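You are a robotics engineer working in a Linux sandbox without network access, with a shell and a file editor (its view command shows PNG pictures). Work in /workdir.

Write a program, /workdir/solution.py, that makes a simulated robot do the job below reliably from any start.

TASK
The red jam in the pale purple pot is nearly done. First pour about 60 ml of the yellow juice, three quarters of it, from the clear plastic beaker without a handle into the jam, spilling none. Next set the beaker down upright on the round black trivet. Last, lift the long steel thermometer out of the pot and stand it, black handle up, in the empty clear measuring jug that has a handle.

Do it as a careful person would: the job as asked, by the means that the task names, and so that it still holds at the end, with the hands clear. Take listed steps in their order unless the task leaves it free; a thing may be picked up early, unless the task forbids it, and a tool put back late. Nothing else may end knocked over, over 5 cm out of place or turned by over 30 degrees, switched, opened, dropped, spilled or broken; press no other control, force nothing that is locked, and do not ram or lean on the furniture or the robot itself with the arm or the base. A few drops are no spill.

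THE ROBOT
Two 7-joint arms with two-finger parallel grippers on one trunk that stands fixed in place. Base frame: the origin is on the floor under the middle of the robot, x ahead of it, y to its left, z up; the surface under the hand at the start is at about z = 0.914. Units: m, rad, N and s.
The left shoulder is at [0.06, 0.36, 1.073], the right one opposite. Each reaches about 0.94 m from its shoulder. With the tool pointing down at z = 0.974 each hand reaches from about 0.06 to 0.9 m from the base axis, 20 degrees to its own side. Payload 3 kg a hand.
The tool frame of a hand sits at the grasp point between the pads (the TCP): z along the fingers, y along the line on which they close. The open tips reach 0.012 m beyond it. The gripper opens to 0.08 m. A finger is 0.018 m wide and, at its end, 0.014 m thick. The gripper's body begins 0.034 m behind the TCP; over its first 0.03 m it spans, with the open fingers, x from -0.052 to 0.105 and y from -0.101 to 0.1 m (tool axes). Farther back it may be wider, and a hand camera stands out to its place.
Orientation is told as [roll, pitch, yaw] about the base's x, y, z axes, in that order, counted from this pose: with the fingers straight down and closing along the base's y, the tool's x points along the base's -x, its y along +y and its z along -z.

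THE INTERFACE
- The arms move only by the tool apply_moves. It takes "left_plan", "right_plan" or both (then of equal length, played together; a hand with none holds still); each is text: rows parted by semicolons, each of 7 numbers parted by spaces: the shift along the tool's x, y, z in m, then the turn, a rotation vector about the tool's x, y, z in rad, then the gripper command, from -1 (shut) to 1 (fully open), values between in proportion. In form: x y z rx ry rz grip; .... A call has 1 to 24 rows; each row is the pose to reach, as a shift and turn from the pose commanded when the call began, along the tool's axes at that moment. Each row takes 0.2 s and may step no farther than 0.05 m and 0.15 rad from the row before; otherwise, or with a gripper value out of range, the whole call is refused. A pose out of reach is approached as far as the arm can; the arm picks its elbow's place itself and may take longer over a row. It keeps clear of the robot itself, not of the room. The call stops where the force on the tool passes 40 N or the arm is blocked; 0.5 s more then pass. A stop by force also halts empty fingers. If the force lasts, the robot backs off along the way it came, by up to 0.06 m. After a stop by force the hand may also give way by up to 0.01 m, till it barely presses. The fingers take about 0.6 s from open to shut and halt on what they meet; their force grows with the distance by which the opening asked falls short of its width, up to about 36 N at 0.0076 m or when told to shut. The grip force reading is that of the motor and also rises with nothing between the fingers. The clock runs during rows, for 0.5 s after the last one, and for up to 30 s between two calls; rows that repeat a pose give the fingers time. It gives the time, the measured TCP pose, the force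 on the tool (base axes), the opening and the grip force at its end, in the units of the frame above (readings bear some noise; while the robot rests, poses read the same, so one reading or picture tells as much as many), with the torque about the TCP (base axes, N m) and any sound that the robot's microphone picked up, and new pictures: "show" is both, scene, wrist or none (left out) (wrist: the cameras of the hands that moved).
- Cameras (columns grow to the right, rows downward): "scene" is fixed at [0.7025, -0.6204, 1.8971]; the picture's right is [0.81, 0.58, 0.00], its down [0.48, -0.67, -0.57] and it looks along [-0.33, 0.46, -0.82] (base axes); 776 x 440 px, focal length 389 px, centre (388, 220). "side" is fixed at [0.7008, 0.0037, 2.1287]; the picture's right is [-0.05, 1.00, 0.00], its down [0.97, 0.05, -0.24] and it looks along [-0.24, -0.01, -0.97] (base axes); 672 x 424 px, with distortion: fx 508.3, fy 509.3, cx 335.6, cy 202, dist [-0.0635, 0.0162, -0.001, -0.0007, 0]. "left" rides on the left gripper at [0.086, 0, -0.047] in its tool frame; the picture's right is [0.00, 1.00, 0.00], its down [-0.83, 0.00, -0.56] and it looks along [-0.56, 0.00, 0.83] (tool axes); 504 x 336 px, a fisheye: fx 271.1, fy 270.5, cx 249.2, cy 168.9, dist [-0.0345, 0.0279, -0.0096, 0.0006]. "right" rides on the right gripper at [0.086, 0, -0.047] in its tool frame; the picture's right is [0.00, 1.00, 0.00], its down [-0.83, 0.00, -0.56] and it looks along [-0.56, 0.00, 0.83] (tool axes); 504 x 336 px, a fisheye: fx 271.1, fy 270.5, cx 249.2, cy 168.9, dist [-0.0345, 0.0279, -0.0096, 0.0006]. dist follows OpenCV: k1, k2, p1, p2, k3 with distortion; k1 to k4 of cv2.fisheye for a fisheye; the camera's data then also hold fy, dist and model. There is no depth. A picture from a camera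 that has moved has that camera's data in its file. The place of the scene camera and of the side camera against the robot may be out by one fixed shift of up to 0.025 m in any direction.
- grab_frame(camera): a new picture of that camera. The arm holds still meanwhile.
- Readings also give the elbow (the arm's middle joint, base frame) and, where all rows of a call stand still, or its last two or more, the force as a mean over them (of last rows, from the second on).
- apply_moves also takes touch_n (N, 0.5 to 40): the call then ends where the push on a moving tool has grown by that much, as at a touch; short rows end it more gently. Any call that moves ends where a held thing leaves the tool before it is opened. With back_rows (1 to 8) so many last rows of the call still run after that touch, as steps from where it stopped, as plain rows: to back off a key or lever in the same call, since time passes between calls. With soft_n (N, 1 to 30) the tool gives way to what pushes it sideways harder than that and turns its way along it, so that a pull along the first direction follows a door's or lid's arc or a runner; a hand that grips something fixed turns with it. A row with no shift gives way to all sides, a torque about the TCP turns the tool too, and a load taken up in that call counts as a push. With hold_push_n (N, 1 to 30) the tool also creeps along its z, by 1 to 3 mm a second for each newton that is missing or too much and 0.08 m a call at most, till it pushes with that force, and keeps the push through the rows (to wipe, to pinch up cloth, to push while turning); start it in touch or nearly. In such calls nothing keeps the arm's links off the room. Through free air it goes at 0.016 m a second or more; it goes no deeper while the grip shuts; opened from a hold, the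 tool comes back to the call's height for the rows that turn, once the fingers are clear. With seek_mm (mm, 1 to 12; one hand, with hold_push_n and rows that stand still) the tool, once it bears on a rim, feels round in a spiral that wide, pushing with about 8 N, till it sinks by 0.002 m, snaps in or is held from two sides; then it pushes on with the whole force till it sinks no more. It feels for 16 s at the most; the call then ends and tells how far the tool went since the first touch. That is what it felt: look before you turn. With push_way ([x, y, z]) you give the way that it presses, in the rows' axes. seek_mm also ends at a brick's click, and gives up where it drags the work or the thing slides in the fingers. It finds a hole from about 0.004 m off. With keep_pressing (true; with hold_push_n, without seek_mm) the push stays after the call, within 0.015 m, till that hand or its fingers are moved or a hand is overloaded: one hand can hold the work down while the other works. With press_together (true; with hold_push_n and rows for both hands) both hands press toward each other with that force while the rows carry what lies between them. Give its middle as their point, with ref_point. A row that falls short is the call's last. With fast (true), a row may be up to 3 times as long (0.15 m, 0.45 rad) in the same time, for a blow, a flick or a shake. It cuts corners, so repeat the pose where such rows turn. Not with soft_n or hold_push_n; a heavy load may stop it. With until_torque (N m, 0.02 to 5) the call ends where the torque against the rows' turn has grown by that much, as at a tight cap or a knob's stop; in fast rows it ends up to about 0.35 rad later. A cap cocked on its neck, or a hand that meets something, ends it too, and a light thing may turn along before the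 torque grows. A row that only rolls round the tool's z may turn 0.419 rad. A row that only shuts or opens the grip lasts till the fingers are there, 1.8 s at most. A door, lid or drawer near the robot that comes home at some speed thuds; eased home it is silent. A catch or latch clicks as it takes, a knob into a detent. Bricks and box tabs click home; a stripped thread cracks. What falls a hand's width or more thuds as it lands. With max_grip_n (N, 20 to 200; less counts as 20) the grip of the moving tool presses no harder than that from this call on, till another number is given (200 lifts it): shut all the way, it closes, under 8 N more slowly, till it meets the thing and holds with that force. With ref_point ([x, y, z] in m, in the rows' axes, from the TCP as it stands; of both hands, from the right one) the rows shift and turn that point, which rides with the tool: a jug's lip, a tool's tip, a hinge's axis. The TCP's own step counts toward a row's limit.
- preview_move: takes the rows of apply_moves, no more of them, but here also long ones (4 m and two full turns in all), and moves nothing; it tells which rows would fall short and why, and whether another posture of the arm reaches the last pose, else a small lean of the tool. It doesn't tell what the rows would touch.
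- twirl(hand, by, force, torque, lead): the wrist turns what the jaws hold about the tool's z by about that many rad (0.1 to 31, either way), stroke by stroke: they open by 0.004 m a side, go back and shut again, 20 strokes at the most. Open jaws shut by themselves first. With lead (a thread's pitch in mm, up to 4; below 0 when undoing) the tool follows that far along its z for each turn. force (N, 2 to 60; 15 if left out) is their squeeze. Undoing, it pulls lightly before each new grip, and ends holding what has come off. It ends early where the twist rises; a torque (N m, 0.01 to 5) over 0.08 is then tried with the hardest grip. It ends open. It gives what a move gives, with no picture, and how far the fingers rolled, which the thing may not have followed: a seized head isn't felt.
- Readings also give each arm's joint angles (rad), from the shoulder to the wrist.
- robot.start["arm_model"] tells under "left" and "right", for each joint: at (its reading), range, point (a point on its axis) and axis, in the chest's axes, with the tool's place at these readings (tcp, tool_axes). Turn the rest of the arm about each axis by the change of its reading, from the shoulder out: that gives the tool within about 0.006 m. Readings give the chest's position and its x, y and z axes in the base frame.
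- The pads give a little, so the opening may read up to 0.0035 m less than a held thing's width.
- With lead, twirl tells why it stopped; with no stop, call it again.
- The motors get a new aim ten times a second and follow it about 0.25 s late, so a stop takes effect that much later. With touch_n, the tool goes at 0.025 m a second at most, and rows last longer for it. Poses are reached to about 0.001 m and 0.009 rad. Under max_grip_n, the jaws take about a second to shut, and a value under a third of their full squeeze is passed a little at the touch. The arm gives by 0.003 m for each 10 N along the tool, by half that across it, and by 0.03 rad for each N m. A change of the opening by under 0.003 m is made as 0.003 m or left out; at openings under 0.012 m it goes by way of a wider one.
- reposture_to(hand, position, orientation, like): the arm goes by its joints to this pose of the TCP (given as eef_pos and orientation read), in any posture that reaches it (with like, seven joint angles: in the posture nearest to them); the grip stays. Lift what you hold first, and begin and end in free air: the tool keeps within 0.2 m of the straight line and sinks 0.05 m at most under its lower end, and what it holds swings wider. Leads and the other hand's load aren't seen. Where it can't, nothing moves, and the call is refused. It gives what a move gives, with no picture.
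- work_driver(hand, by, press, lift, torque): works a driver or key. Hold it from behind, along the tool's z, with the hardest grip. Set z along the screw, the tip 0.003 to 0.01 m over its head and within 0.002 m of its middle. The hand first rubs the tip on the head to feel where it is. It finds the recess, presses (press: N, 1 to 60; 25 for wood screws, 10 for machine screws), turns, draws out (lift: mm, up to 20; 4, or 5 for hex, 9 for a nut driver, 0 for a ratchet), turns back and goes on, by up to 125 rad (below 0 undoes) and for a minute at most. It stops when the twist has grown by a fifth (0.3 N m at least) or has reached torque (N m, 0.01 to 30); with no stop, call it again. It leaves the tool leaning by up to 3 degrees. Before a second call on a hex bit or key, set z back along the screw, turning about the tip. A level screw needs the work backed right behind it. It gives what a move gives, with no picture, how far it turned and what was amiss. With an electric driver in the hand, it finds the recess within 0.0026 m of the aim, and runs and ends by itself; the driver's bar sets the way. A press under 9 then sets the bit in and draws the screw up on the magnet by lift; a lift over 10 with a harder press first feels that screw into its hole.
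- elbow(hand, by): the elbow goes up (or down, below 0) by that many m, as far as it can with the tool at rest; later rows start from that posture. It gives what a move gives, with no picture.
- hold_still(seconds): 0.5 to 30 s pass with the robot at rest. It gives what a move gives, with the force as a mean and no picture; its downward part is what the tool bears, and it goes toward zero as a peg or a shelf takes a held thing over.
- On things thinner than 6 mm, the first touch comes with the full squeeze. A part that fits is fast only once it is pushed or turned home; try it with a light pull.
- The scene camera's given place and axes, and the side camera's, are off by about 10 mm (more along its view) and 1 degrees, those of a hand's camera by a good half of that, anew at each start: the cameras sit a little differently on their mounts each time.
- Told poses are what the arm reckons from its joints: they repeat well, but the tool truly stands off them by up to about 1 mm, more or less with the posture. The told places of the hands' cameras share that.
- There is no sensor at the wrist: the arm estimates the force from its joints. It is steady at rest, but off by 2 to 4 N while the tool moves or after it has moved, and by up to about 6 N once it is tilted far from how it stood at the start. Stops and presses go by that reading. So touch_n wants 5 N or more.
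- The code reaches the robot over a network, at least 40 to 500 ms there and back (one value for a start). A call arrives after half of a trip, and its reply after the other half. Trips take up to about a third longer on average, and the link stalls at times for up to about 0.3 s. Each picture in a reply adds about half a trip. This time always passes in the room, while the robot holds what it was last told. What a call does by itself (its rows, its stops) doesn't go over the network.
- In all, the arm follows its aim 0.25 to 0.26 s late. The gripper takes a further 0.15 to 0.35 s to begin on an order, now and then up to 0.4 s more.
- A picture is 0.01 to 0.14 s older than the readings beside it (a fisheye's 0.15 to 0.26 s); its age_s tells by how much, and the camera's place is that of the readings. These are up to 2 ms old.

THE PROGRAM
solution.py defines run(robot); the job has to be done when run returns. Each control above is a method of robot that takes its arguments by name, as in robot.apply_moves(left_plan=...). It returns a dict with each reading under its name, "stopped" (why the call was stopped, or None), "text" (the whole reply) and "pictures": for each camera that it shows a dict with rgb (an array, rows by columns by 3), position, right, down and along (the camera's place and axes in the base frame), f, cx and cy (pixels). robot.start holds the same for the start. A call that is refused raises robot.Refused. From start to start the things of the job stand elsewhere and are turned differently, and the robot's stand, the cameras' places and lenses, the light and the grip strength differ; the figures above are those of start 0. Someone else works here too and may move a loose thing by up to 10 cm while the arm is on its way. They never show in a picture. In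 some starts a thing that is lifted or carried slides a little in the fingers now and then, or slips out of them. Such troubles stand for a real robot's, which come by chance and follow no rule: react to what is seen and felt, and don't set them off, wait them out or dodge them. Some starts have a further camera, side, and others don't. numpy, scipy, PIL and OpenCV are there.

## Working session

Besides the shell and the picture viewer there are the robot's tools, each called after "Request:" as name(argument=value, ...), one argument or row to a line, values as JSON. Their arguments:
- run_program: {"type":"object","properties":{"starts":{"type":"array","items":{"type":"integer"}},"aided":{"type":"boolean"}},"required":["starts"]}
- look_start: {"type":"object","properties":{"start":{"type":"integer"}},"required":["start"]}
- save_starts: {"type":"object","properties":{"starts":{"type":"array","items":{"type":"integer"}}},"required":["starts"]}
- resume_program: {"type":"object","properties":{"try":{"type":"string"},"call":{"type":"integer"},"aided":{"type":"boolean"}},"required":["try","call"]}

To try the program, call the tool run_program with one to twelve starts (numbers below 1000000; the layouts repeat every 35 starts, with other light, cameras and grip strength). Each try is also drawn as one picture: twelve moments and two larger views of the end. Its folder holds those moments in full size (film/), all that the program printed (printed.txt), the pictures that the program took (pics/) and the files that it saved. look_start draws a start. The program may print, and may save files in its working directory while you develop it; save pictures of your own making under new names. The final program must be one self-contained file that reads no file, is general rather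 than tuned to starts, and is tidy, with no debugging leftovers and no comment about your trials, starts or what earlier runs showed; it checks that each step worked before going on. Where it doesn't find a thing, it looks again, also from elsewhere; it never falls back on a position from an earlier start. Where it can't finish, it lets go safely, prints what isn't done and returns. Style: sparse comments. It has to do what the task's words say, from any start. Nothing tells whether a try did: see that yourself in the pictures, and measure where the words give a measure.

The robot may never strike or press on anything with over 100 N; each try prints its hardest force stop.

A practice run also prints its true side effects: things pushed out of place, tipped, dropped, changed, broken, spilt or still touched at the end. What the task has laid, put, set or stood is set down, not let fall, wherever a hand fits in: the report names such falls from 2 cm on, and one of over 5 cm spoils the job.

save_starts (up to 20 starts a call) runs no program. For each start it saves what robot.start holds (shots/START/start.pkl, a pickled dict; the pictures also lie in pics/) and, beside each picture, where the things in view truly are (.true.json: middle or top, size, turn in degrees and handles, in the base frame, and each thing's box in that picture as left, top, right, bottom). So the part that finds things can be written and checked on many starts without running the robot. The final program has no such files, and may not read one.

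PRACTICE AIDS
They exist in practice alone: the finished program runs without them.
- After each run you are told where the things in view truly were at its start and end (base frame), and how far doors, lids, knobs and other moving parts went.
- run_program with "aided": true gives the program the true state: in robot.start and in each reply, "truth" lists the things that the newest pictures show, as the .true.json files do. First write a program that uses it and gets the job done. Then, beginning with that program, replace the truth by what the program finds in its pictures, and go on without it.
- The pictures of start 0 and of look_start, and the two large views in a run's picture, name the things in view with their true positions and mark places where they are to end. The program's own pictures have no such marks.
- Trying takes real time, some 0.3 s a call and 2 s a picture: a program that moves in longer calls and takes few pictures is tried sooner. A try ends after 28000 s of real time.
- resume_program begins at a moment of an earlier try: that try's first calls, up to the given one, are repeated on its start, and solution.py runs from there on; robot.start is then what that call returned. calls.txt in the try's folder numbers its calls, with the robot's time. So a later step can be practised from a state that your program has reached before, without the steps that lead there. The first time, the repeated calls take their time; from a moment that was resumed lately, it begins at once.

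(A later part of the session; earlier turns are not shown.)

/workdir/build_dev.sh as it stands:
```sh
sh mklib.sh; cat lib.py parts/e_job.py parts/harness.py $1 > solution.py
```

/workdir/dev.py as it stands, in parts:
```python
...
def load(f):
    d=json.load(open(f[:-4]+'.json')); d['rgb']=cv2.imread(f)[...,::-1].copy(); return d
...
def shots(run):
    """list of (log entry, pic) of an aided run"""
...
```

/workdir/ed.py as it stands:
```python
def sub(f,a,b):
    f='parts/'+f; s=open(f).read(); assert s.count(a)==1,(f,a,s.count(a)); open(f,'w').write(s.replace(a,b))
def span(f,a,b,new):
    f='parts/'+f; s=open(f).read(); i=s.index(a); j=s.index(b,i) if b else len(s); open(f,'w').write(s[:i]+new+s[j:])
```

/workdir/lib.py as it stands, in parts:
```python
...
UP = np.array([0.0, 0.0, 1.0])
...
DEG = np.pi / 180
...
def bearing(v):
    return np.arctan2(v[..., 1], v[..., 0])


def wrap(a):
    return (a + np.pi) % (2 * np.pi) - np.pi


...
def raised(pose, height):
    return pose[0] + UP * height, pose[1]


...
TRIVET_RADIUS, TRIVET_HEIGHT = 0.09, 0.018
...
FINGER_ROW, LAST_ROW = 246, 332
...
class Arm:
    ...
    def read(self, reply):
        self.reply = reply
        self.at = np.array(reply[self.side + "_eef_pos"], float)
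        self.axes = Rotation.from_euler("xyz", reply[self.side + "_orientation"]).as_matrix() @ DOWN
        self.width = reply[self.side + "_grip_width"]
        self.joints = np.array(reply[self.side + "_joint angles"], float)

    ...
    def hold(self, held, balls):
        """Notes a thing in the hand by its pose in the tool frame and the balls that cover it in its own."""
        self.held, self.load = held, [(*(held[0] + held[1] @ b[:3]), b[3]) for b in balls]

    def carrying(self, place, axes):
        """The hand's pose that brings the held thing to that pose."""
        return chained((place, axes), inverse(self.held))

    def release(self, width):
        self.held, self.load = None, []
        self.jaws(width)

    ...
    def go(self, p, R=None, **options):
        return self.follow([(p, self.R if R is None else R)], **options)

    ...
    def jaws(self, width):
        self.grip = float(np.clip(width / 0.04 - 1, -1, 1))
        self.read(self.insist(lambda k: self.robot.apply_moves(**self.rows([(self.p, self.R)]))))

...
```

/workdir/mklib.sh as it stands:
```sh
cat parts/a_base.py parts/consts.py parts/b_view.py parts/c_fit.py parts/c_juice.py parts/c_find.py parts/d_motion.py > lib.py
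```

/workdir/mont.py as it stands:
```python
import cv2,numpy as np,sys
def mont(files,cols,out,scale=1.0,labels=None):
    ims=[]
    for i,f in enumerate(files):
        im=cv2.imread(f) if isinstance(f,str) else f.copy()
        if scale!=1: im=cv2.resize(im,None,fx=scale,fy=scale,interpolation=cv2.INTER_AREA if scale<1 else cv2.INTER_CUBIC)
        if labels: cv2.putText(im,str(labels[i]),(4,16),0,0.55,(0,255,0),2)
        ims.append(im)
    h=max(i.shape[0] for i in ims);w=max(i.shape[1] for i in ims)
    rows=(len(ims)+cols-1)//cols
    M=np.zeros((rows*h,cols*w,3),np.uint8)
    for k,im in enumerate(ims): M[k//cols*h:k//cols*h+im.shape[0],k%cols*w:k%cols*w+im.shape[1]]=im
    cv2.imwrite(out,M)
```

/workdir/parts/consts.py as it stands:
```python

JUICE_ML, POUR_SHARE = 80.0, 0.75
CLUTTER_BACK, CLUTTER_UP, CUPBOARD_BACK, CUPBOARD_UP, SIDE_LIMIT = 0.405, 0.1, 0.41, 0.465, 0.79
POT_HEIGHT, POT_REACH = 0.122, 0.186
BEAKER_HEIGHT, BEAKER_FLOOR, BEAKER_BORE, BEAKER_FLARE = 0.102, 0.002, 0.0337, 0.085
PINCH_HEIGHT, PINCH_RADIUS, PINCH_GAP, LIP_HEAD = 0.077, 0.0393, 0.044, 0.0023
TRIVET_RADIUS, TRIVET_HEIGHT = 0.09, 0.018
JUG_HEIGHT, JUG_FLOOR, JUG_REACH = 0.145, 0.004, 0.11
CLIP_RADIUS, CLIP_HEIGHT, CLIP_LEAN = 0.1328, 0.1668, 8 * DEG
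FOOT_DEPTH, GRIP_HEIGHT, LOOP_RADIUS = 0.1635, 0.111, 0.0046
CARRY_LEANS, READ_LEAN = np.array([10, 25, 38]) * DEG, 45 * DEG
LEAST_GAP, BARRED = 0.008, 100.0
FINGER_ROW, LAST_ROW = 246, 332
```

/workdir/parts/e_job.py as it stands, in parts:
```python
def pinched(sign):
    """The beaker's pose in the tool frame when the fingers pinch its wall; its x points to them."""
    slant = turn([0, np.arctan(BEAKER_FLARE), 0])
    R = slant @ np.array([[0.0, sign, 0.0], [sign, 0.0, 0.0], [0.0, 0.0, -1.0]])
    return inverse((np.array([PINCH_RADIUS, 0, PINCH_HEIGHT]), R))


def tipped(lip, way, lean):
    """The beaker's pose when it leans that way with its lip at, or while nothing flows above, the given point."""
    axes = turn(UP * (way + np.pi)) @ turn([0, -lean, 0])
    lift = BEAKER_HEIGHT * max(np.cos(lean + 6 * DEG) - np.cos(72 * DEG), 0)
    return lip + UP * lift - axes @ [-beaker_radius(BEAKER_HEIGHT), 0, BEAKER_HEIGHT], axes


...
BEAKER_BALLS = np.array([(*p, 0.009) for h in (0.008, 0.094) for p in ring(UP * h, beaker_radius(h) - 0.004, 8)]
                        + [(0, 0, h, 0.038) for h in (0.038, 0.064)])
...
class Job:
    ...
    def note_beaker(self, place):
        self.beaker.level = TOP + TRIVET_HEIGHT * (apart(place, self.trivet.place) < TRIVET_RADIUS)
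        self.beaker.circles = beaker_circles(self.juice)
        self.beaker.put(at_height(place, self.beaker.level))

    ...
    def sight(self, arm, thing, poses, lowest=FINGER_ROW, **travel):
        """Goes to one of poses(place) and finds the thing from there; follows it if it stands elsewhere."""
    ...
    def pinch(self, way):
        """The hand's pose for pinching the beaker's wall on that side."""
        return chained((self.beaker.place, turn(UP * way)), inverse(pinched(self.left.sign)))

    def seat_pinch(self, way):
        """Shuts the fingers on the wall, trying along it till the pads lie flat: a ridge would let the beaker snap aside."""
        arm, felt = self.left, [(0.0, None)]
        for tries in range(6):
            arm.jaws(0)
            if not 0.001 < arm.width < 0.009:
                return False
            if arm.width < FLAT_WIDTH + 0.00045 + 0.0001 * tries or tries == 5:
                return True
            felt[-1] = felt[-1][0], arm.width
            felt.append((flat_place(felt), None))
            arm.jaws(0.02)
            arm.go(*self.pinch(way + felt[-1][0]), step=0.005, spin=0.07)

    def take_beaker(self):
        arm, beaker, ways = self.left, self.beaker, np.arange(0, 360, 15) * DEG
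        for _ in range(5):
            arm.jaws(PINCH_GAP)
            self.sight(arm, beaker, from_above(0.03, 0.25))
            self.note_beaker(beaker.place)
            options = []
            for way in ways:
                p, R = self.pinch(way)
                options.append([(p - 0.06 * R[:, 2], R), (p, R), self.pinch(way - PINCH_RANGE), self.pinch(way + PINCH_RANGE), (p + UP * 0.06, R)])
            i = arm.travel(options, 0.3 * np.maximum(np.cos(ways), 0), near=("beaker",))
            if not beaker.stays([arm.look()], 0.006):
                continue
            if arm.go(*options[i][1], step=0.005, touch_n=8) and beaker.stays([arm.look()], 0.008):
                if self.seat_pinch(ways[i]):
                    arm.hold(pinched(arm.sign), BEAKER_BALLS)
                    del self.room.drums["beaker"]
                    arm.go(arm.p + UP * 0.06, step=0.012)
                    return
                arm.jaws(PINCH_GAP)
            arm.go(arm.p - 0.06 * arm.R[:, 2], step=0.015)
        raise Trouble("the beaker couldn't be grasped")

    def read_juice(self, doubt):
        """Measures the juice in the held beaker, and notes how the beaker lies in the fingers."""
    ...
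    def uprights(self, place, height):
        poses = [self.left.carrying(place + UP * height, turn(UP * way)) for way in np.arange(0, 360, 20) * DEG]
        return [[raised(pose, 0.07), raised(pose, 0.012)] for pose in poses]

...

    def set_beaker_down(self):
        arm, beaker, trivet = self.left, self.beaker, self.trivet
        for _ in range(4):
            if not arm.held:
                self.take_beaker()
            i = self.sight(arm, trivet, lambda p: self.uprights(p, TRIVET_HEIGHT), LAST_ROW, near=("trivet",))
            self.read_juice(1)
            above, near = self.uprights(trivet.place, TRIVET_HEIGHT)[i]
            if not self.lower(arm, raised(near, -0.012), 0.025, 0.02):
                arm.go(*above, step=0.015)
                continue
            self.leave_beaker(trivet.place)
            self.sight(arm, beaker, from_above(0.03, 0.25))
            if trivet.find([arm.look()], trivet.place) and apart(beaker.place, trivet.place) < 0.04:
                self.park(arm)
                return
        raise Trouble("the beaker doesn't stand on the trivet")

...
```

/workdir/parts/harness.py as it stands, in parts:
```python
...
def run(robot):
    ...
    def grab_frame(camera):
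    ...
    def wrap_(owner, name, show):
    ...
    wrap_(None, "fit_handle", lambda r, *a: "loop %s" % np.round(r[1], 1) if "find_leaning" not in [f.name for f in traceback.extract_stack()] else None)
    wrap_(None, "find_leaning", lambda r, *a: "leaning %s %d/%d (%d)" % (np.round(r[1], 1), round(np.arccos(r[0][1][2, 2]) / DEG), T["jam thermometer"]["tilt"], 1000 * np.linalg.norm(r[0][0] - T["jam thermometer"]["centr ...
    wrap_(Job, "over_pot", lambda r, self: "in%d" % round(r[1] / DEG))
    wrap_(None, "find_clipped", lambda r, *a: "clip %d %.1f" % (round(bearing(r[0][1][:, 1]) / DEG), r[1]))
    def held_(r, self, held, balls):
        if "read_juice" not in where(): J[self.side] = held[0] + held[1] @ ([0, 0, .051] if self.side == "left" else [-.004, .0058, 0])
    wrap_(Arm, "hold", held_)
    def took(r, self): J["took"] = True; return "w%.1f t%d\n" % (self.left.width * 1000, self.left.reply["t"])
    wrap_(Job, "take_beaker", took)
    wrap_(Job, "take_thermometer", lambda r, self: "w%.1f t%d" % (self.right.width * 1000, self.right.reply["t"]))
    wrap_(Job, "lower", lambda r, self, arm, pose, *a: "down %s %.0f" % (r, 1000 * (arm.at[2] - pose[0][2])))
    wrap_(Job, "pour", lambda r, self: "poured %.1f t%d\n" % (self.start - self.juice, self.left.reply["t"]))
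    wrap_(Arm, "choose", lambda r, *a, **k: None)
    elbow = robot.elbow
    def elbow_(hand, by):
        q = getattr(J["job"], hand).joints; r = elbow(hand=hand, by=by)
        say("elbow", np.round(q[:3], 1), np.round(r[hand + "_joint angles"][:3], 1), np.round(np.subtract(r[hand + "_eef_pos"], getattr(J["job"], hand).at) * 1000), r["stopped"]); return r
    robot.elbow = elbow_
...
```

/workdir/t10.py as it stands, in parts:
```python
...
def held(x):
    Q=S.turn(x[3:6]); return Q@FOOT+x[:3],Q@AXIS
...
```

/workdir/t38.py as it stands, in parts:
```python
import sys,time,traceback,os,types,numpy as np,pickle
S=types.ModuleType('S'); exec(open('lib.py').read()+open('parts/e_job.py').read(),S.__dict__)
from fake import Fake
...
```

```bash
cd /workdir; python3 - <<'E'
from ed import *
span('e_job.py','    def seat_pinch','    def take_beaker','''    def seat_pinch(self, way):
        """Shuts the fingers on the wall, trying along it till the pads lie flat: from a ridge the beaker could snap aside."""
        arm, felt, off = self.left, [], 0.0
        arm.jaws(0)
        while 0.0032 + 0.0001 * len(felt) < arm.width < 0.009 and len(felt) < 5:
            felt.append((off, arm.width))
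            off = flat_place(felt)
            arm.jaws(0.02)
            arm.go(*self.pinch(way + off), step=0.005, spin=0.07)
            arm.jaws(0)
        return 0.001 < arm.width < 0.009

''')
sub('e_job.py','def tipped(lip','''def flat_place(felt):
    """Where the beaker's faceted wall is flat, from the openings felt at some places round it."""
    places = np.linspace(-PINCH_RANGE, PINCH_RANGE, 113)
    misfits = [(BEAKER_WALL + BEAKER_RIDGE * np.abs(np.sin(BEAKER_FACETS * (at - places) / 2)) - width) ** 2 for at, width in felt]
    return places[np.argmin((1 + np.arange(len(felt))) @ misfits)]


def tipped(lip''')
sub('consts.py','PINCH_HEIGHT, PINCH_RADIUS, PINCH_GAP, LIP_HEAD = 0.077, 0.0393, 0.044, 0.0023','''BEAKER_WALL, BEAKER_RIDGE, BEAKER_FACETS, LIP_HEAD = 0.00275, 0.00205, 14, 0.0023
PINCH_HEIGHT, PINCH_RADIUS, PINCH_GAP, PINCH_RANGE = 0.077, 0.0393, 0.044, 14 * DEG''')
s=open('parts/harness.py').read()
s=s.replace('''    wrap_(Job, "take_beaker", took)''','''    wrap_(Job, "take_beaker", took)
    wrap_(None, "flat_place", lambda r, felt: "%.1f>%.0f" % (1000 * felt[-1][1], r / DEG))''')
open('parts/harness.py','w').write(s)
E
sh mklib.sh; (timeout 550 python3 t38.py 0 $(seq 0 17) > o1.txt 2>&1 &) ; timeout 550 python3 t38.py 0 $(seq 18 34) > o2.txt 2>&1; sleep 20; cat o1.txt o2.txt | cut -c1-200
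```

```text
0 ('lean', 10, [-0.035, 0.0, 0.182]) ok 12
1 ('lean', 10, [0.018, -0.03, 0.182]) ok 12
2 ('lean', 10, [0.018, -0.03, 0.207]) ok 12
3 ('lean', 10, [-0.035, 0.0, 0.207]) ok 9
4 ('lean', 10, [0.0, 0.0, 0.207]) ok 10
5 ('lean', 10, [0.017, -0.03, 0.207]) ok 11
6 ('lean', 10, [-0.018, -0.03, 0.207]) ok 11
7 ('lean', 10, [0.0, 0.0, 0.207]) ok 10
8 ('lean', 10, [0.0, 0.0, 0.207]) ok 10
9 ('lean', 10, [0.017, -0.03, 0.182]) ok 11
10 ('lean', 10, [0.0, 0.0, 0.207]) ok 9
11 ('lean', 10, [0.0, 0.0, 0.242]) ok 9
12 ('lean', 10, [0.018, -0.03, 0.182]) ok 11
13 ('lean', 10, [0.0, 0.0, 0.207]) ok 10
14 ('lean', 10, [0.0, 0.0, 0.207]) ok 11
15 ('lean', 10, [0.017, -0.03, 0.182]) ok 11
16 ('lean', 25, [-0.035, 0.0, 0.242]) ok 17
17 ('lean', 10, [0.0, 0.0, 0.207]) ok 11
18 ('lean', 10, [0.0, 0.0, 0.207]) ok 11
19 ('lean', 10, [-0.018, -0.03, 0.207]) ok 12
20 ('lean', 10, [0.0, 0.0, 0.207]) ok 11
21 ('lean', 10, [0.0, 0.0, 0.207]) ok 10
22 ('lean', 10, [0.0, 0.0, 0.207]) ok 11
23 ('lean', 10, [0.0, 0.0, 0.207]) ok 11
24 ('lean', 10, [-0.018, -0.03, 0.207]) ok 11
25 ('lean', 10, [0.0, 0.0, 0.242]) ok 10
26 ('lean', 10, [-0.035, 0.0, 0.207]) ok 11
27 ('lean', 10, [0.0, 0.0, 0.207]) ok 10
28 ('lean', 10, [0.018, -0.03, 0.242]) ok 10
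29 ('lean', 10, [-0.018, -0.03, 0.182]) ok 10
30 ('lean', 10, [0.0, 0.0, 0.242]) ok 10
31 ('lean', 25, [-0.018, 0.03, 0.207]) ok 11
32 ('lean', 10, [-0.018, -0.03, 0.242]) ok 11
33 ('lean', 10, [0.035, 0.0, 0.207]) ok 11
34 ('lean', 10, [0.035, 0.0, 0.182]) ok 10
```

```bash
cd /workdir; sh build_dev.sh
```

```text
(no output)
```

Request:
run_program(
  starts=[175,176,177,178,179,180],
  aided=true,
)

```text
start 175: the program ran to its end; ended at 242 s after 131 calls; force stops 0; side effects: none; picture: runs/034_start175/film.png
truly, at the start (base frame, m): measuring beaker middle [0.409, 0.172, 0.965], turned -84.0 degrees; jam pot middle [0.549, -0.129, 0.975], turned 3.0 degrees; trivet top [0.448, 0.469, 0.932], turned -57.0 degrees; jam thermometer middle [0.586, 0.004, 1.08], turned -16.0 degrees; measuring jug top [0.501, -0.487, 0.918], turned -166.0 degrees; dotted spatula middle [0.448, -0.166, 1.015], turned 111.0 degrees; thermometer clip middle [0.59, 0.004, 1.024], turned to -7.7 degrees (shut -19.0, open 25.0); strawberry middle [0.66, -0.32, 0.929], turned -90.0 degrees; strawberry middle [0.7, -0.37, 0.93], turned -23.0 degrees; measuring jug middle [0.487, -0.491, 0.986], turned -166.0 degrees; strawberry middle [0.74, -0.336, 0.927], turned 46.0 degrees; strawberry middle [0.65, -0.415, 0.929], turned 111.0 degrees
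truly, at the end (base frame, m): measuring beaker middle [0.446, 0.466, 0.983], turned 160.0 degrees; jam pot middle [0.549, -0.129, 0.975], turned 3.0 degrees; trivet top [0.448, 0.469, 0.932], turned -57.0 degrees; jam thermometer middle [0.503, -0.446, 1.081], turned -179.0 degrees; measuring jug top [0.501, -0.487, 0.918], turned -166.0 degrees; dotted spatula middle [0.448, -0.166, 1.015], turned 111.0 degrees; thermometer clip middle [0.499, -0.46, 1.028], turned to -19.0 degrees (shut -19.0, open 25.0); trivet middle [0.448, 0.469, 0.923], turned -57.0 degrees; measuring jug middle [0.487, -0.491, 0.986], turned -166.0 degrees
truly, parts that move: thermometer clip turns from -19 (shut) to 25 (open) degrees: -7.7 at the start, -19 to -7.7 on the way, -19 at the end; drawer cabinet top drawer slides from 0 (shut) to 400 (open) mm: 0 at the start, 0 to 0 on the way, 0 at the end; dial turns from 0 (shut) to 355 (open) degrees: 0 at the start, 0 to 0 on the way, 0 at the end; front right burner knob turns from 0 (shut) to 165 (open) degrees: 0 at the start, 0 to 0 on the way, 0 at the end; wide cabinet drawer slides from 0 (shut) to 400 (open) mm: 0 at the start, 0 to 0 on the way, 0 at the end
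p0.59(1); b0.37(2); t0.68(1); j0.38(1); p0.64(1); clip 71 2.4; b0.41(2); b0.51(2); b0.32(1); 4.6>-9; w2.8 t70
; p0.24(2); in10; ml 78.0 0.76 z-3 s-1; ml 19.6 0.71 z-2 s0; poured 58.3 t119
; t0.48(1); ml 19.6 0.58 z0 s-2; down True 1; b0.48(3); t0.69(1); elbow [-0.1 -0.6 -0.2] [-0.1 -0.6 -0.2] [ 0.  0. -0.] None; j0.72(1); p0.31(2); clip 74 2.6; loop [0.7 0.7]; loop [0.8]; w37.9 t195; j0.34(3); down True -0; leaning [0.6] 10/9 (7); end t 242

start 176: the program ran to its end; ended at 221 s after 138 calls; force stops 0; side effects: none; picture: runs/034_start176/film.png
truly, at the start (base frame, m): measuring beaker middle [0.42, 0.203, 0.965], turned 87.0 degrees; jam pot middle [0.43, -0.078, 0.975], turned -7.0 degrees; trivet top [0.381, 0.389, 0.932], turned 33.0 degrees; jam thermometer middle [0.491, 0.047, 1.08], turned -27.0 degrees; measuring jug top [0.429, -0.484, 0.918], turned -145.0 degrees; thermometer clip middle [0.495, 0.046, 1.024], turned to -7.7 degrees (shut -19.0, open 25.0); dotted spatula middle [0.324, -0.096, 1.015], turned 100.0 degrees; strawberry middle [0.61, -0.37, 0.929], turned -90.0 degrees; strawberry middle [0.69, -0.386, 0.927], turned 46.0 degrees; strawberry middle [0.65, -0.42, 0.93], turned -23.0 degrees; measuring jug middle [0.417, -0.492, 0.986], turned -145.0 degrees; dial middle [0.755, 0.015, 0.962], turned to 0.0 degrees (shut 0.0, open 355.0); strawberry middle [0.6, -0.465, 0.929], turned 111.0 degrees; skimmer middle [0.992, -0.28, 1.257], turned -175.0 degrees
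truly, at the end (base frame, m): measuring beaker middle [0.38, 0.402, 0.983], turned -57.0 degrees; jam pot middle [0.43, -0.078, 0.975], turned -7.0 degrees; trivet top [0.381, 0.389, 0.932], turned 33.0 degrees; jam thermometer middle [0.43, -0.441, 1.081], turned -176.0 degrees; measuring jug top [0.428, -0.484, 0.918], turned -145.0 degrees; thermometer clip middle [0.427, -0.455, 1.028], turned to -19.0 degrees (shut -19.0, open 25.0); dotted spatula middle [0.324, -0.096, 1.015], turned 101.0 degrees; trivet middle [0.381, 0.389, 0.923], turned 33.0 degrees; measuring jug middle [0.416, -0.492, 0.986], turned -145.0 degrees
truly, parts that move: thermometer clip turns from -19 (shut) to 25 (open) degrees: -7.7 at the start, -19 to -7.7 on the way, -19 at the end; dial turns from 0 (shut) to 355 (open) degrees: 0 at the start, 0 to 0 on the way, 0 at the end; front right burner knob turns from 0 (shut) to 165 (open) degrees: 0 at the start, 0 to 0 on the way, 0 at the end
p0.53(0); b0.39(1); t0.67(1); j0.40(1); p0.54(1); clip 63 3.2; b0.41(2); b0.46(2); b0.36(2); 4.6>-9; 4.2>10; w3.0 t65
; p0.27(2); in10; ml 79.0 0.82 z-1 s-1; ml 17.9 0.76 z-1 s0; poured 61.1 t111
; t0.46(1); ml 18.0 0.65 z-2 s0; down True 2; b0.43(0); b0.42(1); t0.61(1); elbow [ 0.  -0.6 -0.3] [-0.3 -0.6 -0.1] [ 1.  0. -0.] None; j0.73(1); p0.34(2); clip 63 2.0; loop [0.9 0.8]; loop [0.7]; w38.0 t181; SLID [ 6  1 -1]; j0.32(1); down True -8; leaning [0.7] 11/10 (8); end t 221

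start 177: the program ran to its end; ended at 217 s after 135 calls; force stops 0; side effects: none; picture: runs/034_start177/film.png
truly, at the start (base frame, m): measuring beaker middle [0.358, 0.117, 0.965], turned -76.0 degrees; jam pot middle [0.395, -0.162, 0.975], turned 3.0 degrees; trivet top [0.328, 0.316, 0.932], turned -73.0 degrees; jam thermometer middle [0.433, -0.029, 1.08], turned -17.0 degrees; measuring jug top [0.311, -0.604, 0.918], turned -37.0 degrees; thermometer clip middle [0.437, -0.029, 1.024], turned to -7.7 degrees (shut -19.0, open 25.0); dotted spatula middle [0.294, -0.198, 1.015], turned 110.0 degrees; jar lid middle [0.695, 0.13, 0.994], turned -80.0 degrees
truly, at the end (base frame, m): measuring beaker middle [0.329, 0.317, 0.983], turned -168.0 degrees; jam pot middle [0.395, -0.162, 0.975], turned 3.0 degrees; trivet top [0.328, 0.316, 0.932], turned -73.0 degrees; jam thermometer middle [0.328, -0.567, 1.081], turned 164.0 degrees; measuring jug top [0.311, -0.604, 0.918], turned -37.0 degrees; dotted spatula middle [0.294, -0.198, 1.015], turned 111.0 degrees; measuring jug middle [0.323, -0.613, 0.986], turned -37.0 degrees; trivet middle [0.328, 0.316, 0.923], turned -73.0 degrees
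truly, parts that move: thermometer clip turns from -19 (shut) to 25 (open) degrees: -7.7 at the start, -19 to -7.7 on the way, -19 at the end; dial turns from 0 (shut) to 355 (open) degrees: 0 at the start, 0 to 0 on the way, 0 at the end; drawer cabinet top drawer slides from 0 (shut) to 400 (open) mm: 0 at the start, 0 to 0 on the way, 0 at the end; kitchen scale tare button slides from 0 (shut) to 2 (open) mm: -0 at the start, -0 to -0 on the way, -0 at the end
p0.52(0); b0.40(1); t0.63(2); j0.26(0); p0.53(0); clip 72 3.5; b0.43(2); b0.48(2); b0.34(2); 3.4>-3; 4.2>3; w3.0 t61
; p0.27(1); in10; ml 81.5 0.79 z1 s-1; ml 17.2 0.65 z-1 s0; poured 64.3 t107
; t0.45(2); ml 17.2 0.67 z-2 s-1; down True 2; b0.50(3); t0.59(3); elbow [-0.  -0.7 -0.2] [-0.4 -0.6 -0.1] [ 0. -0. -0.] None; j0.69(1); p0.32(1); clip 72 2.6; loop [0.8 0.8]; loop [0.7]; w38.2 t174; j0.29(2); down True 1; leaning [0.8] 9/9 (7); end t 217

start 178: the program ran to its end; ended at 203 s after 130 calls; force stops 0; side effects: none; picture: runs/034_start178/film.png
truly, at the start (base frame, m): measuring beaker middle [0.35, 0.24, 0.965], turned -90.0 degrees; jam pot middle [0.385, -0.015, 0.975], turned -87.0 degrees; trivet top [0.384, 0.587, 0.932], turned 93.0 degrees; jam thermometer middle [0.519, -0.051, 1.08], turned -106.0 degrees; measuring jug top [0.421, -0.466, 0.918], turned -170.0 degrees; dotted spatula middle [0.348, 0.085, 1.015], turned 21.0 degrees; jar lid middle [0.695, 0.23, 0.994], turned -80.0 degrees; strawberry middle [0.56, -0.27, 0.929], turned -90.0 degrees; open canning jar middle [0.695, 0.33, 0.956], turned -60.0 degrees; capped canning jar middle [0.695, 0.23, 0.956], turned -80.0 degrees; skimmer middle [0.942, -0.18, 1.257], turned -175.0 degrees
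truly, at the end (base frame, m): measuring beaker middle [0.384, 0.589, 0.983], turned -97.0 degrees; jam pot middle [0.385, -0.015, 0.975], turned -87.0 degrees; trivet top [0.384, 0.587, 0.932], turned 93.0 degrees; jam thermometer middle [0.426, -0.425, 1.081], turned -180.0 degrees; measuring jug top [0.421, -0.466, 0.918], turned -170.0 degrees; trivet middle [0.384, 0.587, 0.923], turned 93.0 degrees; measuring jug middle [0.407, -0.469, 0.986], turned -170.0 degrees; strawberry middle [0.56, -0.27, 0.929], turned -90.0 degrees
truly, parts that move: dial turns from 0 (shut) to 355 (open) degrees: 0 at the start, 0 to 0 on the way, 0 at the end; drawer cabinet top drawer slides from 0 (shut) to 400 (open) mm: 0 at the start, 0 to 0 on the way, 0 at the end; front right burner knob turns from 0 (shut) to 165 (open) degrees: 0 at the start, 0 to 0 on the way, 0 at the end; back right burner knob turns from 0 (shut) to 165 (open) degrees: 0 at the start, 0 to 0 on the way, 0 at the end; kitchen scale tare button slides from 0 (shut) to 2 (open) mm: -0 at the start, -0 to -0 on the way, -0 at the end; wide cabinet drawer slides from 0 (shut) to 400 (open) mm: 0 at the start, 0 to 0 on the way, 0 at the end
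p0.48(2); b0.41(1); t0.62(2); j0.41(1); p0.52(2); clip -16 3.6; b0.41(2); b0.35(2); b0.29(1); 4.5>-8; 4.8>8; w2.8 t66
; p0.35(2); in10; ml 79.9 0.88 z1 s0; ml 20.8 0.85 z1 s-1; poured 59.1 t105
; t0.60(2); ml 20.8 0.65 z0 s-1; down True 1; b0.46(2); t0.64(2); elbow [-0.1 -0.6 -0.2] [-0.1 -0.6 -0.2] [ 0.  0. -0.] None; j0.64(2); p0.33(1); clip -16 2.5; loop [0.6 0.8]; loop [0.6]; w38.4 t170; j0.37(2); down True 1; leaning [0.4] 10/8 (8); end t 203

start 179: the program ran to its end; ended at 199 s after 127 calls; force stops 0; side effects: none; picture: runs/034_start179/film.png
truly, at the start (base frame, m): measuring beaker middle [0.642, 0.231, 0.965], turned -118.0 degrees; jam pot middle [0.482, -0.045, 0.975], turned -81.0 degrees; trivet top [0.462, 0.432, 0.932], turned -94.0 degrees; jam thermometer middle [0.619, -0.067, 1.08], turned -100.0 degrees; measuring jug top [0.433, -0.449, 0.918], turned -20.0 degrees; thermometer clip middle [0.619, -0.071, 1.024], turned to -7.7 degrees (shut -19.0, open 25.0); dotted spatula middle [0.434, 0.051, 1.015], turned 27.0 degrees; jar lid middle [0.795, 0.18, 0.994], turned -80.0 degrees; open canning jar middle [0.795, 0.28, 0.956], turned -60.0 degrees; capped canning jar middle [0.795, 0.18, 0.956], turned -80.0 degrees; spoon rest middle [0.725, 0.4, 0.928], turned -6.0 degrees; trivet middle [0.462, 0.432, 0.923], turned -94.0 degrees; measuring jug middle [0.447, -0.454, 0.986], turned -20.0 degrees
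truly, at the end (base frame, m): measuring beaker middle [0.47, 0.429, 0.983], turned -154.0 degrees; jam pot middle [0.482, -0.045, 0.975], turned -81.0 degrees; trivet top [0.462, 0.432, 0.932], turned -94.0 degrees; jam thermometer middle [0.435, -0.407, 1.082], turned -179.0 degrees; measuring jug top [0.433, -0.449, 0.918], turned -20.0 degrees; thermometer clip middle [0.431, -0.42, 1.028], turned to -19.0 degrees (shut -19.0, open 25.0); trivet middle [0.462, 0.432, 0.923], turned -94.0 degrees; dotted spatula middle [0.434, 0.051, 1.015], turned 28.0 degrees; measuring jug middle [0.447, -0.454, 0.986], turned -20.0 degrees
truly, parts that move: thermometer clip turns from -19 (shut) to 25 (open) degrees: -7.7 at the start, -19 to -7.7 on the way, -19 at the end; dial turns from 0 (shut) to 355 (open) degrees: 0 at the start, 0 to 0 on the way, 0 at the end; drawer cabinet top drawer slides from 0 (shut) to 400 (open) mm: 0 at the start, 0 to 0 on the way, 0 at the end; front right burner knob turns from 0 (shut) to 165 (open) degrees: 0 at the start, 0 to 0 on the way, 0 at the end; back right burner knob turns from 0 (shut) to 165 (open) degrees: 0 at the start, 0 to 0 on the way, 0 at the end; wide cabinet drawer slides from 0 (shut) to 400 (open) mm: 0 at the start, 0 to 0 on the way, 0 at the end
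p0.57(1); b0.24(2); t0.69(2); j0.40(1); p0.59(1); clip -10 2.1; b0.43(1); b0.27(1); b0.18(2); 4.2>6; w2.7 t62
; p0.28(1); in10; ml 77.4 0.65 z-3 s0; ml 20.3 0.74 z-2 s-1; poured 57.1 t102
; t0.48(2); ml 20.3 0.62 z-1 s-1; down True 2; b0.45(2); t0.59(2); elbow [-0.1 -0.6 -0.2] [-0.1 -0.6 -0.2] [ 0. -0. -0.] None; j0.69(1); p0.32(1); clip -10 2.7; loop [0.7 0.9]; loop [0.7]; w38.4 t165; j0.37(1); down True 2; leaning [0.7] 9/8 (6); end t 199

start 180: the program ran to its end; ended at 210 s after 134 calls; force stops 0; side effects: none; picture: runs/034_start180/film.png
truly, at the start (base frame, m): measuring beaker middle [0.386, 0.184, 0.965], turned -78.0 degrees; jam pot middle [0.513, -0.033, 0.975], turned -3.0 degrees; trivet top [0.386, 0.457, 0.932], turned 10.0 degrees; jam thermometer middle [0.563, 0.096, 1.08], turned -22.0 degrees; measuring jug top [0.429, -0.522, 0.918], turned 118.0 degrees; thermometer clip middle [0.567, 0.096, 1.024], turned to -7.7 degrees (shut -19.0, open 25.0); dotted spatula middle [0.409, -0.06, 1.015], turned 105.0 degrees; jar lid middle [0.745, 0.18, 0.994], turned -80.0 degrees; trivet middle [0.386, 0.457, 0.923], turned 10.0 degrees; open canning jar middle [0.745, 0.28, 0.956], turned -60.0 degrees; capped canning jar middle [0.745, 0.18, 0.956], turned -80.0 degrees; spoon rest middle [0.675, 0.4, 0.928], turned -6.0 degrees; strawberry middle [0.61, -0.32, 0.929], turned -90.0 degrees
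truly, at the end (base frame, m): measuring beaker middle [0.384, 0.458, 0.983], turned -102.0 degrees; jam pot middle [0.513, -0.033, 0.975], turned -3.0 degrees; trivet top [0.386, 0.457, 0.932], turned 10.0 degrees; jam thermometer middle [0.424, -0.481, 1.081], turned -165.0 degrees; measuring jug top [0.429, -0.522, 0.918], turned 118.0 degrees; thermometer clip middle [0.423, -0.494, 1.028], turned to -19.0 degrees (shut -19.0, open 25.0); trivet middle [0.386, 0.457, 0.923], turned 10.0 degrees; dotted spatula middle [0.409, -0.059, 1.015], turned 106.0 degrees; measuring jug middle [0.422, -0.509, 0.986], turned 118.0 degrees
truly, parts that move: thermometer clip turns from -19 (shut) to 25 (open) degrees: -7.7 at the start, -19 to -7.7 on the way, -19 at the end; dial turns from 0 (shut) to 355 (open) degrees: 0 at the start, 0 to 0 on the way, 0 at the end; front right burner knob turns from 0 (shut) to 165 (open) degrees: 0 at the start, 0 to 0 on the way, 0 at the end; back right burner knob turns from 0 (shut) to 165 (open) degrees: 0 at the start, 0 to 0 on the way, 0 at the end; kitchen scale tare button slides from 0 (shut) to 2 (open) mm: -0 at the start, -0 to -0 on the way, -0 at the end; wide cabinet drawer slides from 0 (shut) to 400 (open) mm: 0 at the start, 0 to 0 on the way, 0 at the end
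p0.59(0); b0.37(1); t0.68(1); j0.36(1); p0.62(1); clip 66 2.1; b0.40(1); b0.46(1); b0.28(1); 3.7>-4; 4.4>4; w3.1 t61
; p0.27(1); in10; ml 81.1 0.85 z0 s0; ml 20.1 0.85 z-2 s0; poured 60.9 t104
; t0.46(2); ml 20.1 0.62 z0 s-2; down True 1; b0.44(3); t0.68(2); elbow [ 0.  -0.7 -0.3] [-0.2 -0.6 -0.1] [ 0. -1.  0.] None; j0.71(1); p0.34(1); clip 68 2.4; loop [0.7 0.9]; loop [0.7]; w38.4 t170; j0.25(2); down True -0; leaning [0.5] 10/9 (10); end t 210
```

```bash
cd /workdir; python3 - <<'E'
import dev,numpy as np,glob,json
from mont import mont
for r in ('034_start176','034_start179'):
    L=dev.shots(r); fs=[]
    for e in L:
        if 'set_beaker' in e['tag']:
            b=e['truth']['measuring beaker']; print(e['tag'],round(e['t']),np.round(e['p'],3),np.round(e['R'][:,1],2),b['centre'],b['yaw'],b['tilt']); fs.append(e['file'])
    if r[-1]=='6': mont(fs,3,'v/a.png')
for f in sorted(glob.glob('runs/0[23]*/log.json')):
    L=json.load(open(f)); E=[e for e in L if e['tag'].endswith('set_beaker_down') and not e['held']]
    if E:
        T=E[-1]['truth']; print(f[5:-9].replace('start',''),round(1000*np.hypot(*np.subtract(T['measuring beaker']['centre'],T['trivet'].get('top',T['trivet'].get('centre')))[:2])),end=' | ')
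E
```

```text
attempt/set_beaker_down/sight 122 [0.418 0.376 1.077] [ 0.94 -0.33 -0.08] [0.381, 0.389, 1.051] -33.0 0
attempt/set_beaker_down/read_juice 124 [0.418 0.376 1.077] [ 0.94 -0.33 -0.08] [0.381, 0.389, 1.051] -33.0 0
attempt/set_beaker_down/sight 139 [0.381 0.357 1.128] [ 1.   -0.01 -0.  ] [0.38, 0.402, 0.983] -57.0 0
attempt/set_beaker_down/sight 142 [0.379 0.369 1.128] [ 1.   -0.01 -0.  ] [0.38, 0.402, 0.983] -57.0 0
attempt/set_beaker_down 143 [0.379 0.369 1.128] [ 1.   -0.01 -0.  ] [0.38, 0.402, 0.983] -57.0 0
attempt/set_beaker_down/sight 110 [0.471 0.469 1.077] [ 0.17  0.98 -0.08] [0.463, 0.431, 1.051] -164.0 1
attempt/set_beaker_down/read_juice 111 [0.471 0.469 1.077] [ 0.17  0.98 -0.08] [0.463, 0.431, 1.051] -164.0 1
attempt/set_beaker_down/sight 127 [0.497 0.431 1.128] [-0.  1.  0.] [0.47, 0.429, 0.983] -154.0 0
attempt/set_beaker_down 128 [0.497 0.431 1.128] [-0.  1.  0.] [0.47, 0.429, 0.983] -154.0 0
022_0 1 | 022_141 1 | 022_151 1 | 022_154 2 | 022_157 1 | 023_141 1 | 023_156 0 | 023_158 6 | 023_159 1 | 023_160 1 | 023_161 1 | 023_162 0 | 023_163 1 | 023_165 2 | 027_166 1 | 027_169 2 | 029_167 2 | 029_169 0 | 029_170 1 | 029_171 2 | 029_173 1 | 029_174 1 | 034_175 4 | 034_176 13 | 034_177 1 | 034_178 2 | 034_179 9 | 034_180 2 | 
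```

View /workdir/v/a.png

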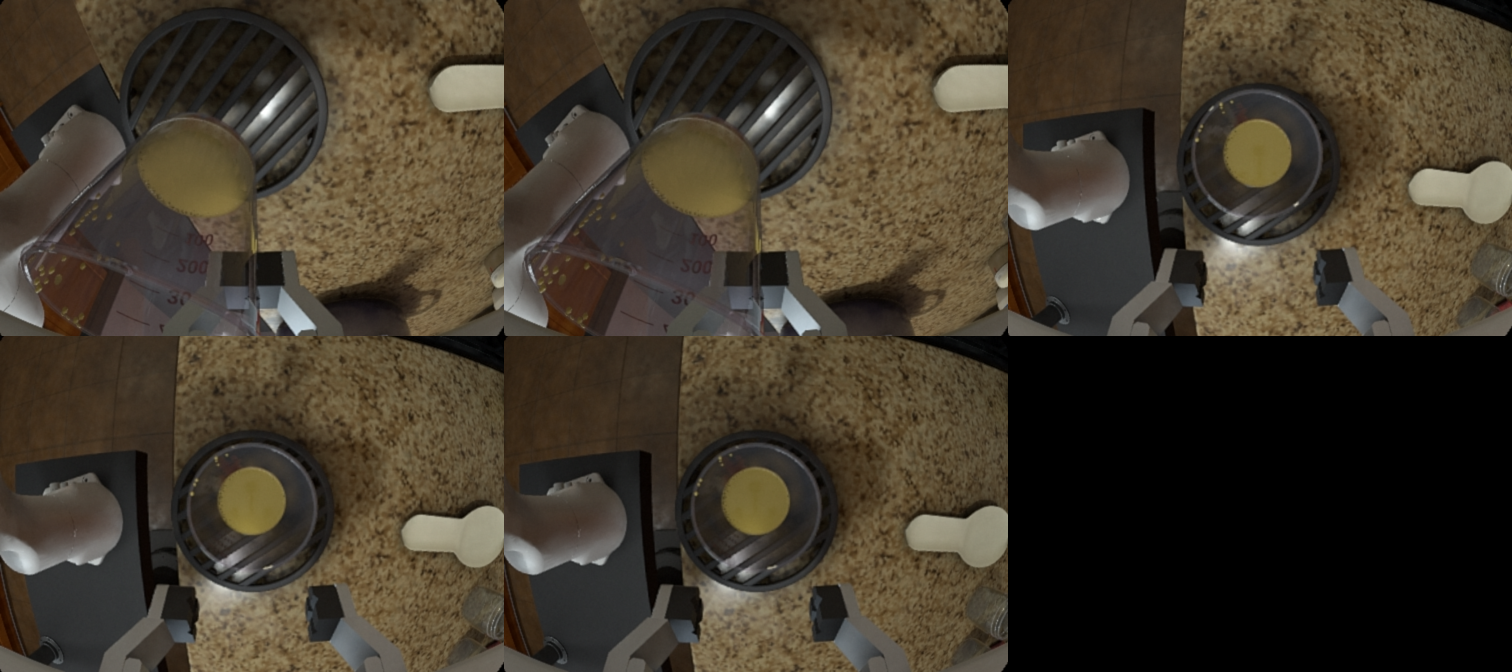

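```bash
cd /workdir; cat > parts/hook_down.py <<'E'

LOWER = Job.lower
def HOOK(G, J, T):
    def truth(arm):
        h, arm.held = arm.held, None
        r = arm.robot.grab_frame(camera="left"); arm.held = h
        return [x for x in r["truth"] if x["name"] == "measuring beaker"][0]
    def down(self):
        arm, trivet = self.left, self.trivet
        i = self.sight(arm, trivet, lambda p: self.uprights(p, TRIVET_HEIGHT), LAST_ROW, near=("trivet",))
        self.read_juice(1); print()
        above, near = self.uprights(trivet.place, TRIVET_HEIGHT)[i]
        for k in range(12):
            last = truth(arm)
            def show(tag):
                nonlocal last
                t = truth(arm); d = arm.R.T @ np.subtract(t["centre"], last["centre"]) * 1000
                print(tag, "%.0f,%.0f y%.0f t%d f%.0f z%.1f" % (d[0], d[1], np.degrees(wrap((t["yaw"] - last["yaw"]) * DEG)), t["tilt"], arm.reply["left_wrist_force"][2], 1000 * (arm.at[2] - near[0][2] + .012)), end=" | "); last = t
            print(k % 2, "w%.1f" % (1000 * arm.width), end=" ")
            LOWER(self, arm, raised(near, -0.012), 0.025, 0.02); show("low")
            if k % 2:
                arm.go(arm.p + UP * .002); show("up")
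            arm.release(PINCH_GAP); show("open")
            arm.go(arm.p - 0.07 * arm.R[:, 2], step=0.015); show("back"); print()
            self.note_beaker(np.array(last["centre"]))
            way = bearing(arm.R[:, 1]) + np.random.uniform(-.1, .1)
            p, R = self.pinch(way); arm.go(p - .06 * R[:, 2], R); arm.go(p, R, step=.01)
            self.seat_pinch(way); arm.hold(pinched(1), BEAKER_BALLS)
            arm.go(arm.p + UP * .06, step=.012)
            near = raised(arm.carrying(trivet.place + UP * TRIVET_HEIGHT, arm.R @ arm.held[1]), .012)
            arm.go(*raised(near, .05))
        LOWER(self, arm, raised(near, -0.012), 0.025, 0.02); arm.release(PINCH_GAP)
        raise SystemExit
    Job.set_beaker_down = down
E
sh build_dev.sh parts/hook_down.py
```

```text
(no output)
```

Request:
run_program(
  starts=[176],
  aided=true,
)

```text
start 176: the program ran to its end; ended at 411 s after 299 calls; force stops 0; side effects: none; picture: runs/035_start176/film.png
truly, at the start (base frame, m): measuring beaker middle [0.42, 0.203, 0.965], turned 87.0 degrees; jam pot middle [0.43, -0.078, 0.975], turned -7.0 degrees; trivet top [0.381, 0.389, 0.932], turned 33.0 degrees; jam thermometer middle [0.491, 0.047, 1.08], turned -27.0 degrees; measuring jug top [0.429, -0.484, 0.918], turned -145.0 degrees; thermometer clip middle [0.495, 0.046, 1.024], turned to -7.7 degrees (shut -19.0, open 25.0); dotted spatula middle [0.324, -0.096, 1.015], turned 100.0 degrees; strawberry middle [0.61, -0.37, 0.929], turned -90.0 degrees; strawberry middle [0.69, -0.386, 0.927], turned 46.0 degrees; strawberry middle [0.65, -0.42, 0.93], turned -23.0 degrees; measuring jug middle [0.417, -0.492, 0.986], turned -145.0 degrees; dial middle [0.755, 0.015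, 0.962], turned to 0.0 degrees (shut 0.0, open 355.0); strawberry middle [0.6, -0.465, 0.929], turned 111.0 degrees; skimmer middle [0.992, -0.28, 1.257], turned -175.0 degrees
truly, at the end (base frame, m): measuring beaker middle [0.381, 0.389, 0.983], turned 39.0 degrees; jam pot middle [0.43, -0.078, 0.975], turned -7.0 degrees; trivet top [0.381, 0.389, 0.932], turned 33.0 degrees; jam thermometer middle [0.491, 0.046, 1.081], turned -27.0 degrees; measuring jug top [0.429, -0.484, 0.918], turned -145.0 degrees; trivet middle [0.381, 0.389, 0.923], turned 33.0 degrees; spoon rest middle [0.675, 0.35, 0.928], turned -6.0 degrees; measuring jug middle [0.417, -0.492, 0.986], turned -145.0 degrees; thermometer clip middle [0.495, 0.046, 1.024], turned to -7.9 degrees (shut -19.0, open 25.0); open canning jar middle [0.745, 0.23, 0.956], turned -60.0 degrees; strawberry middle [0.6, -0.465, 0.929], turned 111.0 degrees; jar lid middle [0.745, 0.13, 0.994], turned -80.0 degrees; capped canning jar middle [0.745, 0.13, 0.956], turned -80.0 degrees; strawberry middle [0.61, -0.37, 0.929], turned -90.0 degrees; strawberry middle [0.65, -0.42, 0.93], turned -23.0 degrees
truly, parts that move: thermometer clip turns from -19 (shut) to 25 (open) degrees: -7.7 at the start, -7.9 to -7.7 on the way, -7.9 at the end; dial turns from 0 (shut) to 355 (open) degrees: 0 at the start, 0 to 0 on the way, 0 at the end; front right burner knob turns from 0 (shut) to 165 (open) degrees: 0 at the start, 0 to 0 on the way, 0 at the end; back right burner knob turns from 0 (shut) to 165 (open) degrees: 0 at the start, 0 to 0 on the way, 0 at the end
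p0.53(1); b0.39(1); t0.67(2); j0.40(1); p0.54(1); clip 63 3.2; b0.42(2); b0.47(3); b0.36(2); 4.6>-9; 4.2>10; w3.0 t65
; p0.32(1); in10; ml 80.2 0.86 z2 s0; ml 20.5 0.85 z1 s0; poured 59.7 t105
; t0.44(1); ml 20.6 0.64 z-2 s1; 
0 w2.7 low 0,6 y0 t1 f0 z2.5 | open -1,-1 y0 t0 f0 z2.5 | back 0,0 y0 t0 f-2 z71.7 | 
3.4>-3; 4.2>3; 1 w3.0 low -1,6 y0 t0 f0 z-0.2 | up -0,-2 y0 t0 f-1 z1.6 | open -1,1 y0 t0 f-1 z1.3 | back 0,0 y0 t0 f-1 z72.2 | 
0 w3.0 low -1,6 y0 t0 f2 z-0.0 | open 0,0 y0 t0 f1 z-0.0 | back 0,0 y0 t0 f-2 z69.5 | 
1 w2.7 low -1,6 y0 t2 f1 z0.9 | up 1,-1 y0 t2 f-1 z2.9 | open -6,0 y8 t0 f-0 z2.7 | back 0,0 y0 t0 f-1 z72.5 | 
4.6>-9; 0 w3.0 low 1,6 y0 t0 f-0 z0.2 | open 0,0 y0 t0 f-0 z0.2 | back 0,0 y0 t0 f-2 z70.1 | 
4.2>6; 4.6>-7; 1 w3.0 low 1,6 y0 t0 f0 z0.3 | up -1,-1 y0 t0 f-1 z2.2 | open -0,1 y0 t0 f-0 z2.0 | back 0,0 y0 t0 f-1 z72.1 | 
3.4>-3; 0 w2.7 low -0,6 y0 t0 f1 z-0.2 | open 0,-1 y0 t0 f0 z-0.5 | back 0,0 y0 t0 f-2 z69.5 | 
3.4>-3; 1 w3.0 low -1,6 y-1 t0 f1 z-0.3 | up -0,-2 y0 t0 f-1 z2.1 | open -0,0 y0 t0 f-0 z1.8 | back 0,0 y0 t0 f-1 z71.7 | 
0 w3.0 low -0,5 y0 t2 f2 z2.6 | open -0,-1 y0 t0 f0 z2.5 | back 0,0 y0 t0 f-1 z72.8 | 
3.4>-3; 4.2>3; 1 w2.7 low -0,6 y0 t0 f2 z0.1 | up -0,-0 y0 t0 f-0 z2.0 | open 0,0 y0 t0 f0 z1.8 | back 0,0 y0 t0 f-0 z71.7 | 
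3.4>-3; 0 w2.7 low -0,6 y0 t0 f2 z-0.3 | open 0,-2 y0 t0 f0 z-0.2 | back 0,0 y0 t0 f-1 z69.4 | 
4.2>6; 1 w2.7 low -1,6 y0 t0 f0 z-0.5 | up 0,-0 y0 t0 f-2 z1.4 | open 4,-0 y-2 t0 f-1 z1.1 | back 0,0 y0 t0 f-2 z71.8 | 
4.2>6; 4.6>-7; end t 411
```

```bash
cd /workdir
cat > t44.py <<'E'
import dev,numpy as np,glob,sys
from mont import mont
fs=[];lab=[]
for r in sorted(glob.glob('runs/0[123]*')):
    try: L=dev.shots(r[5:])
    except Exception: continue
    for e in L:
        if e['side']=='right' and e.get('held') and 'jam thermometer' in e['truth']:
            t=e['truth']['jam thermometer']; h=[np.array(x) for x in e['held']]
            F=e['R']@h[1]; c=e['p']+e['R']@(h[0]+h[1]@[-.004,.0058,0])
            d=F.T@(np.array(t['centre'])-c)*1000
            if np.abs(d).max()>3.5:
                print(r[5:],e['tag'][-22:],'w%.1f'%(1000*e['width']),d.round(),'tilt',t['tilt'],round(np.degrees(np.arccos(F[2,2]))),'slant',round(np.degrees(np.arccos(-h[1][2,2]))),np.sign(h[1][2,1])); fs.append(e['file']); lab.append(r[5:])
e=[e for e in dev.shots('034_start175') if e['side']=='right' and e['held']][0]
mont([e['file']]+fs[-8:],3,'v/a.png',1,['ref']+lab[-8:])
E
python3 t44.py
```

```text
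013_start140 tand_thermometer/sight w40.0 [ -3.   9. -14.] tilt 22 27 slant 70 1.0
015_start0 tand_thermometer/sight w37.0 [1. 2. 8.] tilt 14 15 slant 70 1.0
015_start140 tand_thermometer/sight w37.4 [1. 3. 4.] tilt 15 15 slant 70 1.0
015_start141 tand_thermometer/sight w38.4 [-1.  4. -1.] tilt 14 15 slant 80 1.0
015_start141 tand_thermometer/sight w38.4 [-0.  5. -0.] tilt 27 28 slant 80 1.0
015_start141 tand_thermometer/sight w38.4 [-0.  6. -0.] tilt 26 28 slant 80 1.0
015_start141 tand_thermometer/sight w38.4 [-1.  6. -1.] tilt 13 15 slant 80 1.0
015_start141 tand_thermometer/sight w38.4 [-0.  5. -0.] tilt 13 15 slant 80 1.0
015_start141  w38.4 [-1.  6. -0.] tilt 13 15 slant 80 1.0
015_start147 tand_thermometer/sight w37.2 [2. 2. 6.] tilt 15 15 slant 60 1.0
022_start157 tand_thermometer/sight w37.4 [1. 1. 4.] tilt 15 15 slant 60 1.0
025_start168 tand_thermometer/sight w40.7 [ -0.  -1. -12.] tilt 13 15 slant 70 1.0
025_start169 tand_thermometer/sight w37.1 [1. 1. 7.] tilt 14 15 slant 70 1.0
025_start169 tand_thermometer/sight w36.2 [ 1.  2. 11.] tilt 14 15 slant 70 1.0
025_start169 tand_thermometer/sight w35.7 [ 1. -0. 16.] tilt 15 15 slant 70 1.0
025_start169 tand_thermometer/sight w35.4 [ 2.  4. 19.] tilt 13 15 slant 70 1.0
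025_start169 tand_thermometer/sight w35.4 [ 1.  5. 19.] tilt 13 15 slant 70 1.0
027_start169 tand_thermometer/sight w35.4 [ 1.  9. 17.] tilt 13 15 slant 70 1.0
028_start169 attempt w37.1 [-2.  2.  5.] tilt 9 8 slant 70 1.0
029_start167 tand_thermometer/sight w40.5 [  0.  -1. -11.] tilt 14 15 slant 60 1.0
029_start169 tand_thermometer/sight w40.0 [ 0.  1. -9.] tilt 15 15 slant 70 1.0
029_start174 tand_thermometer/sight w39.2 [ 0. 15. -1.] tilt 8 15 slant 60 1.0
034_start176 tand_thermometer/sight w36.9 [1. 1. 6.] tilt 14 15 slant 70 1.0
```

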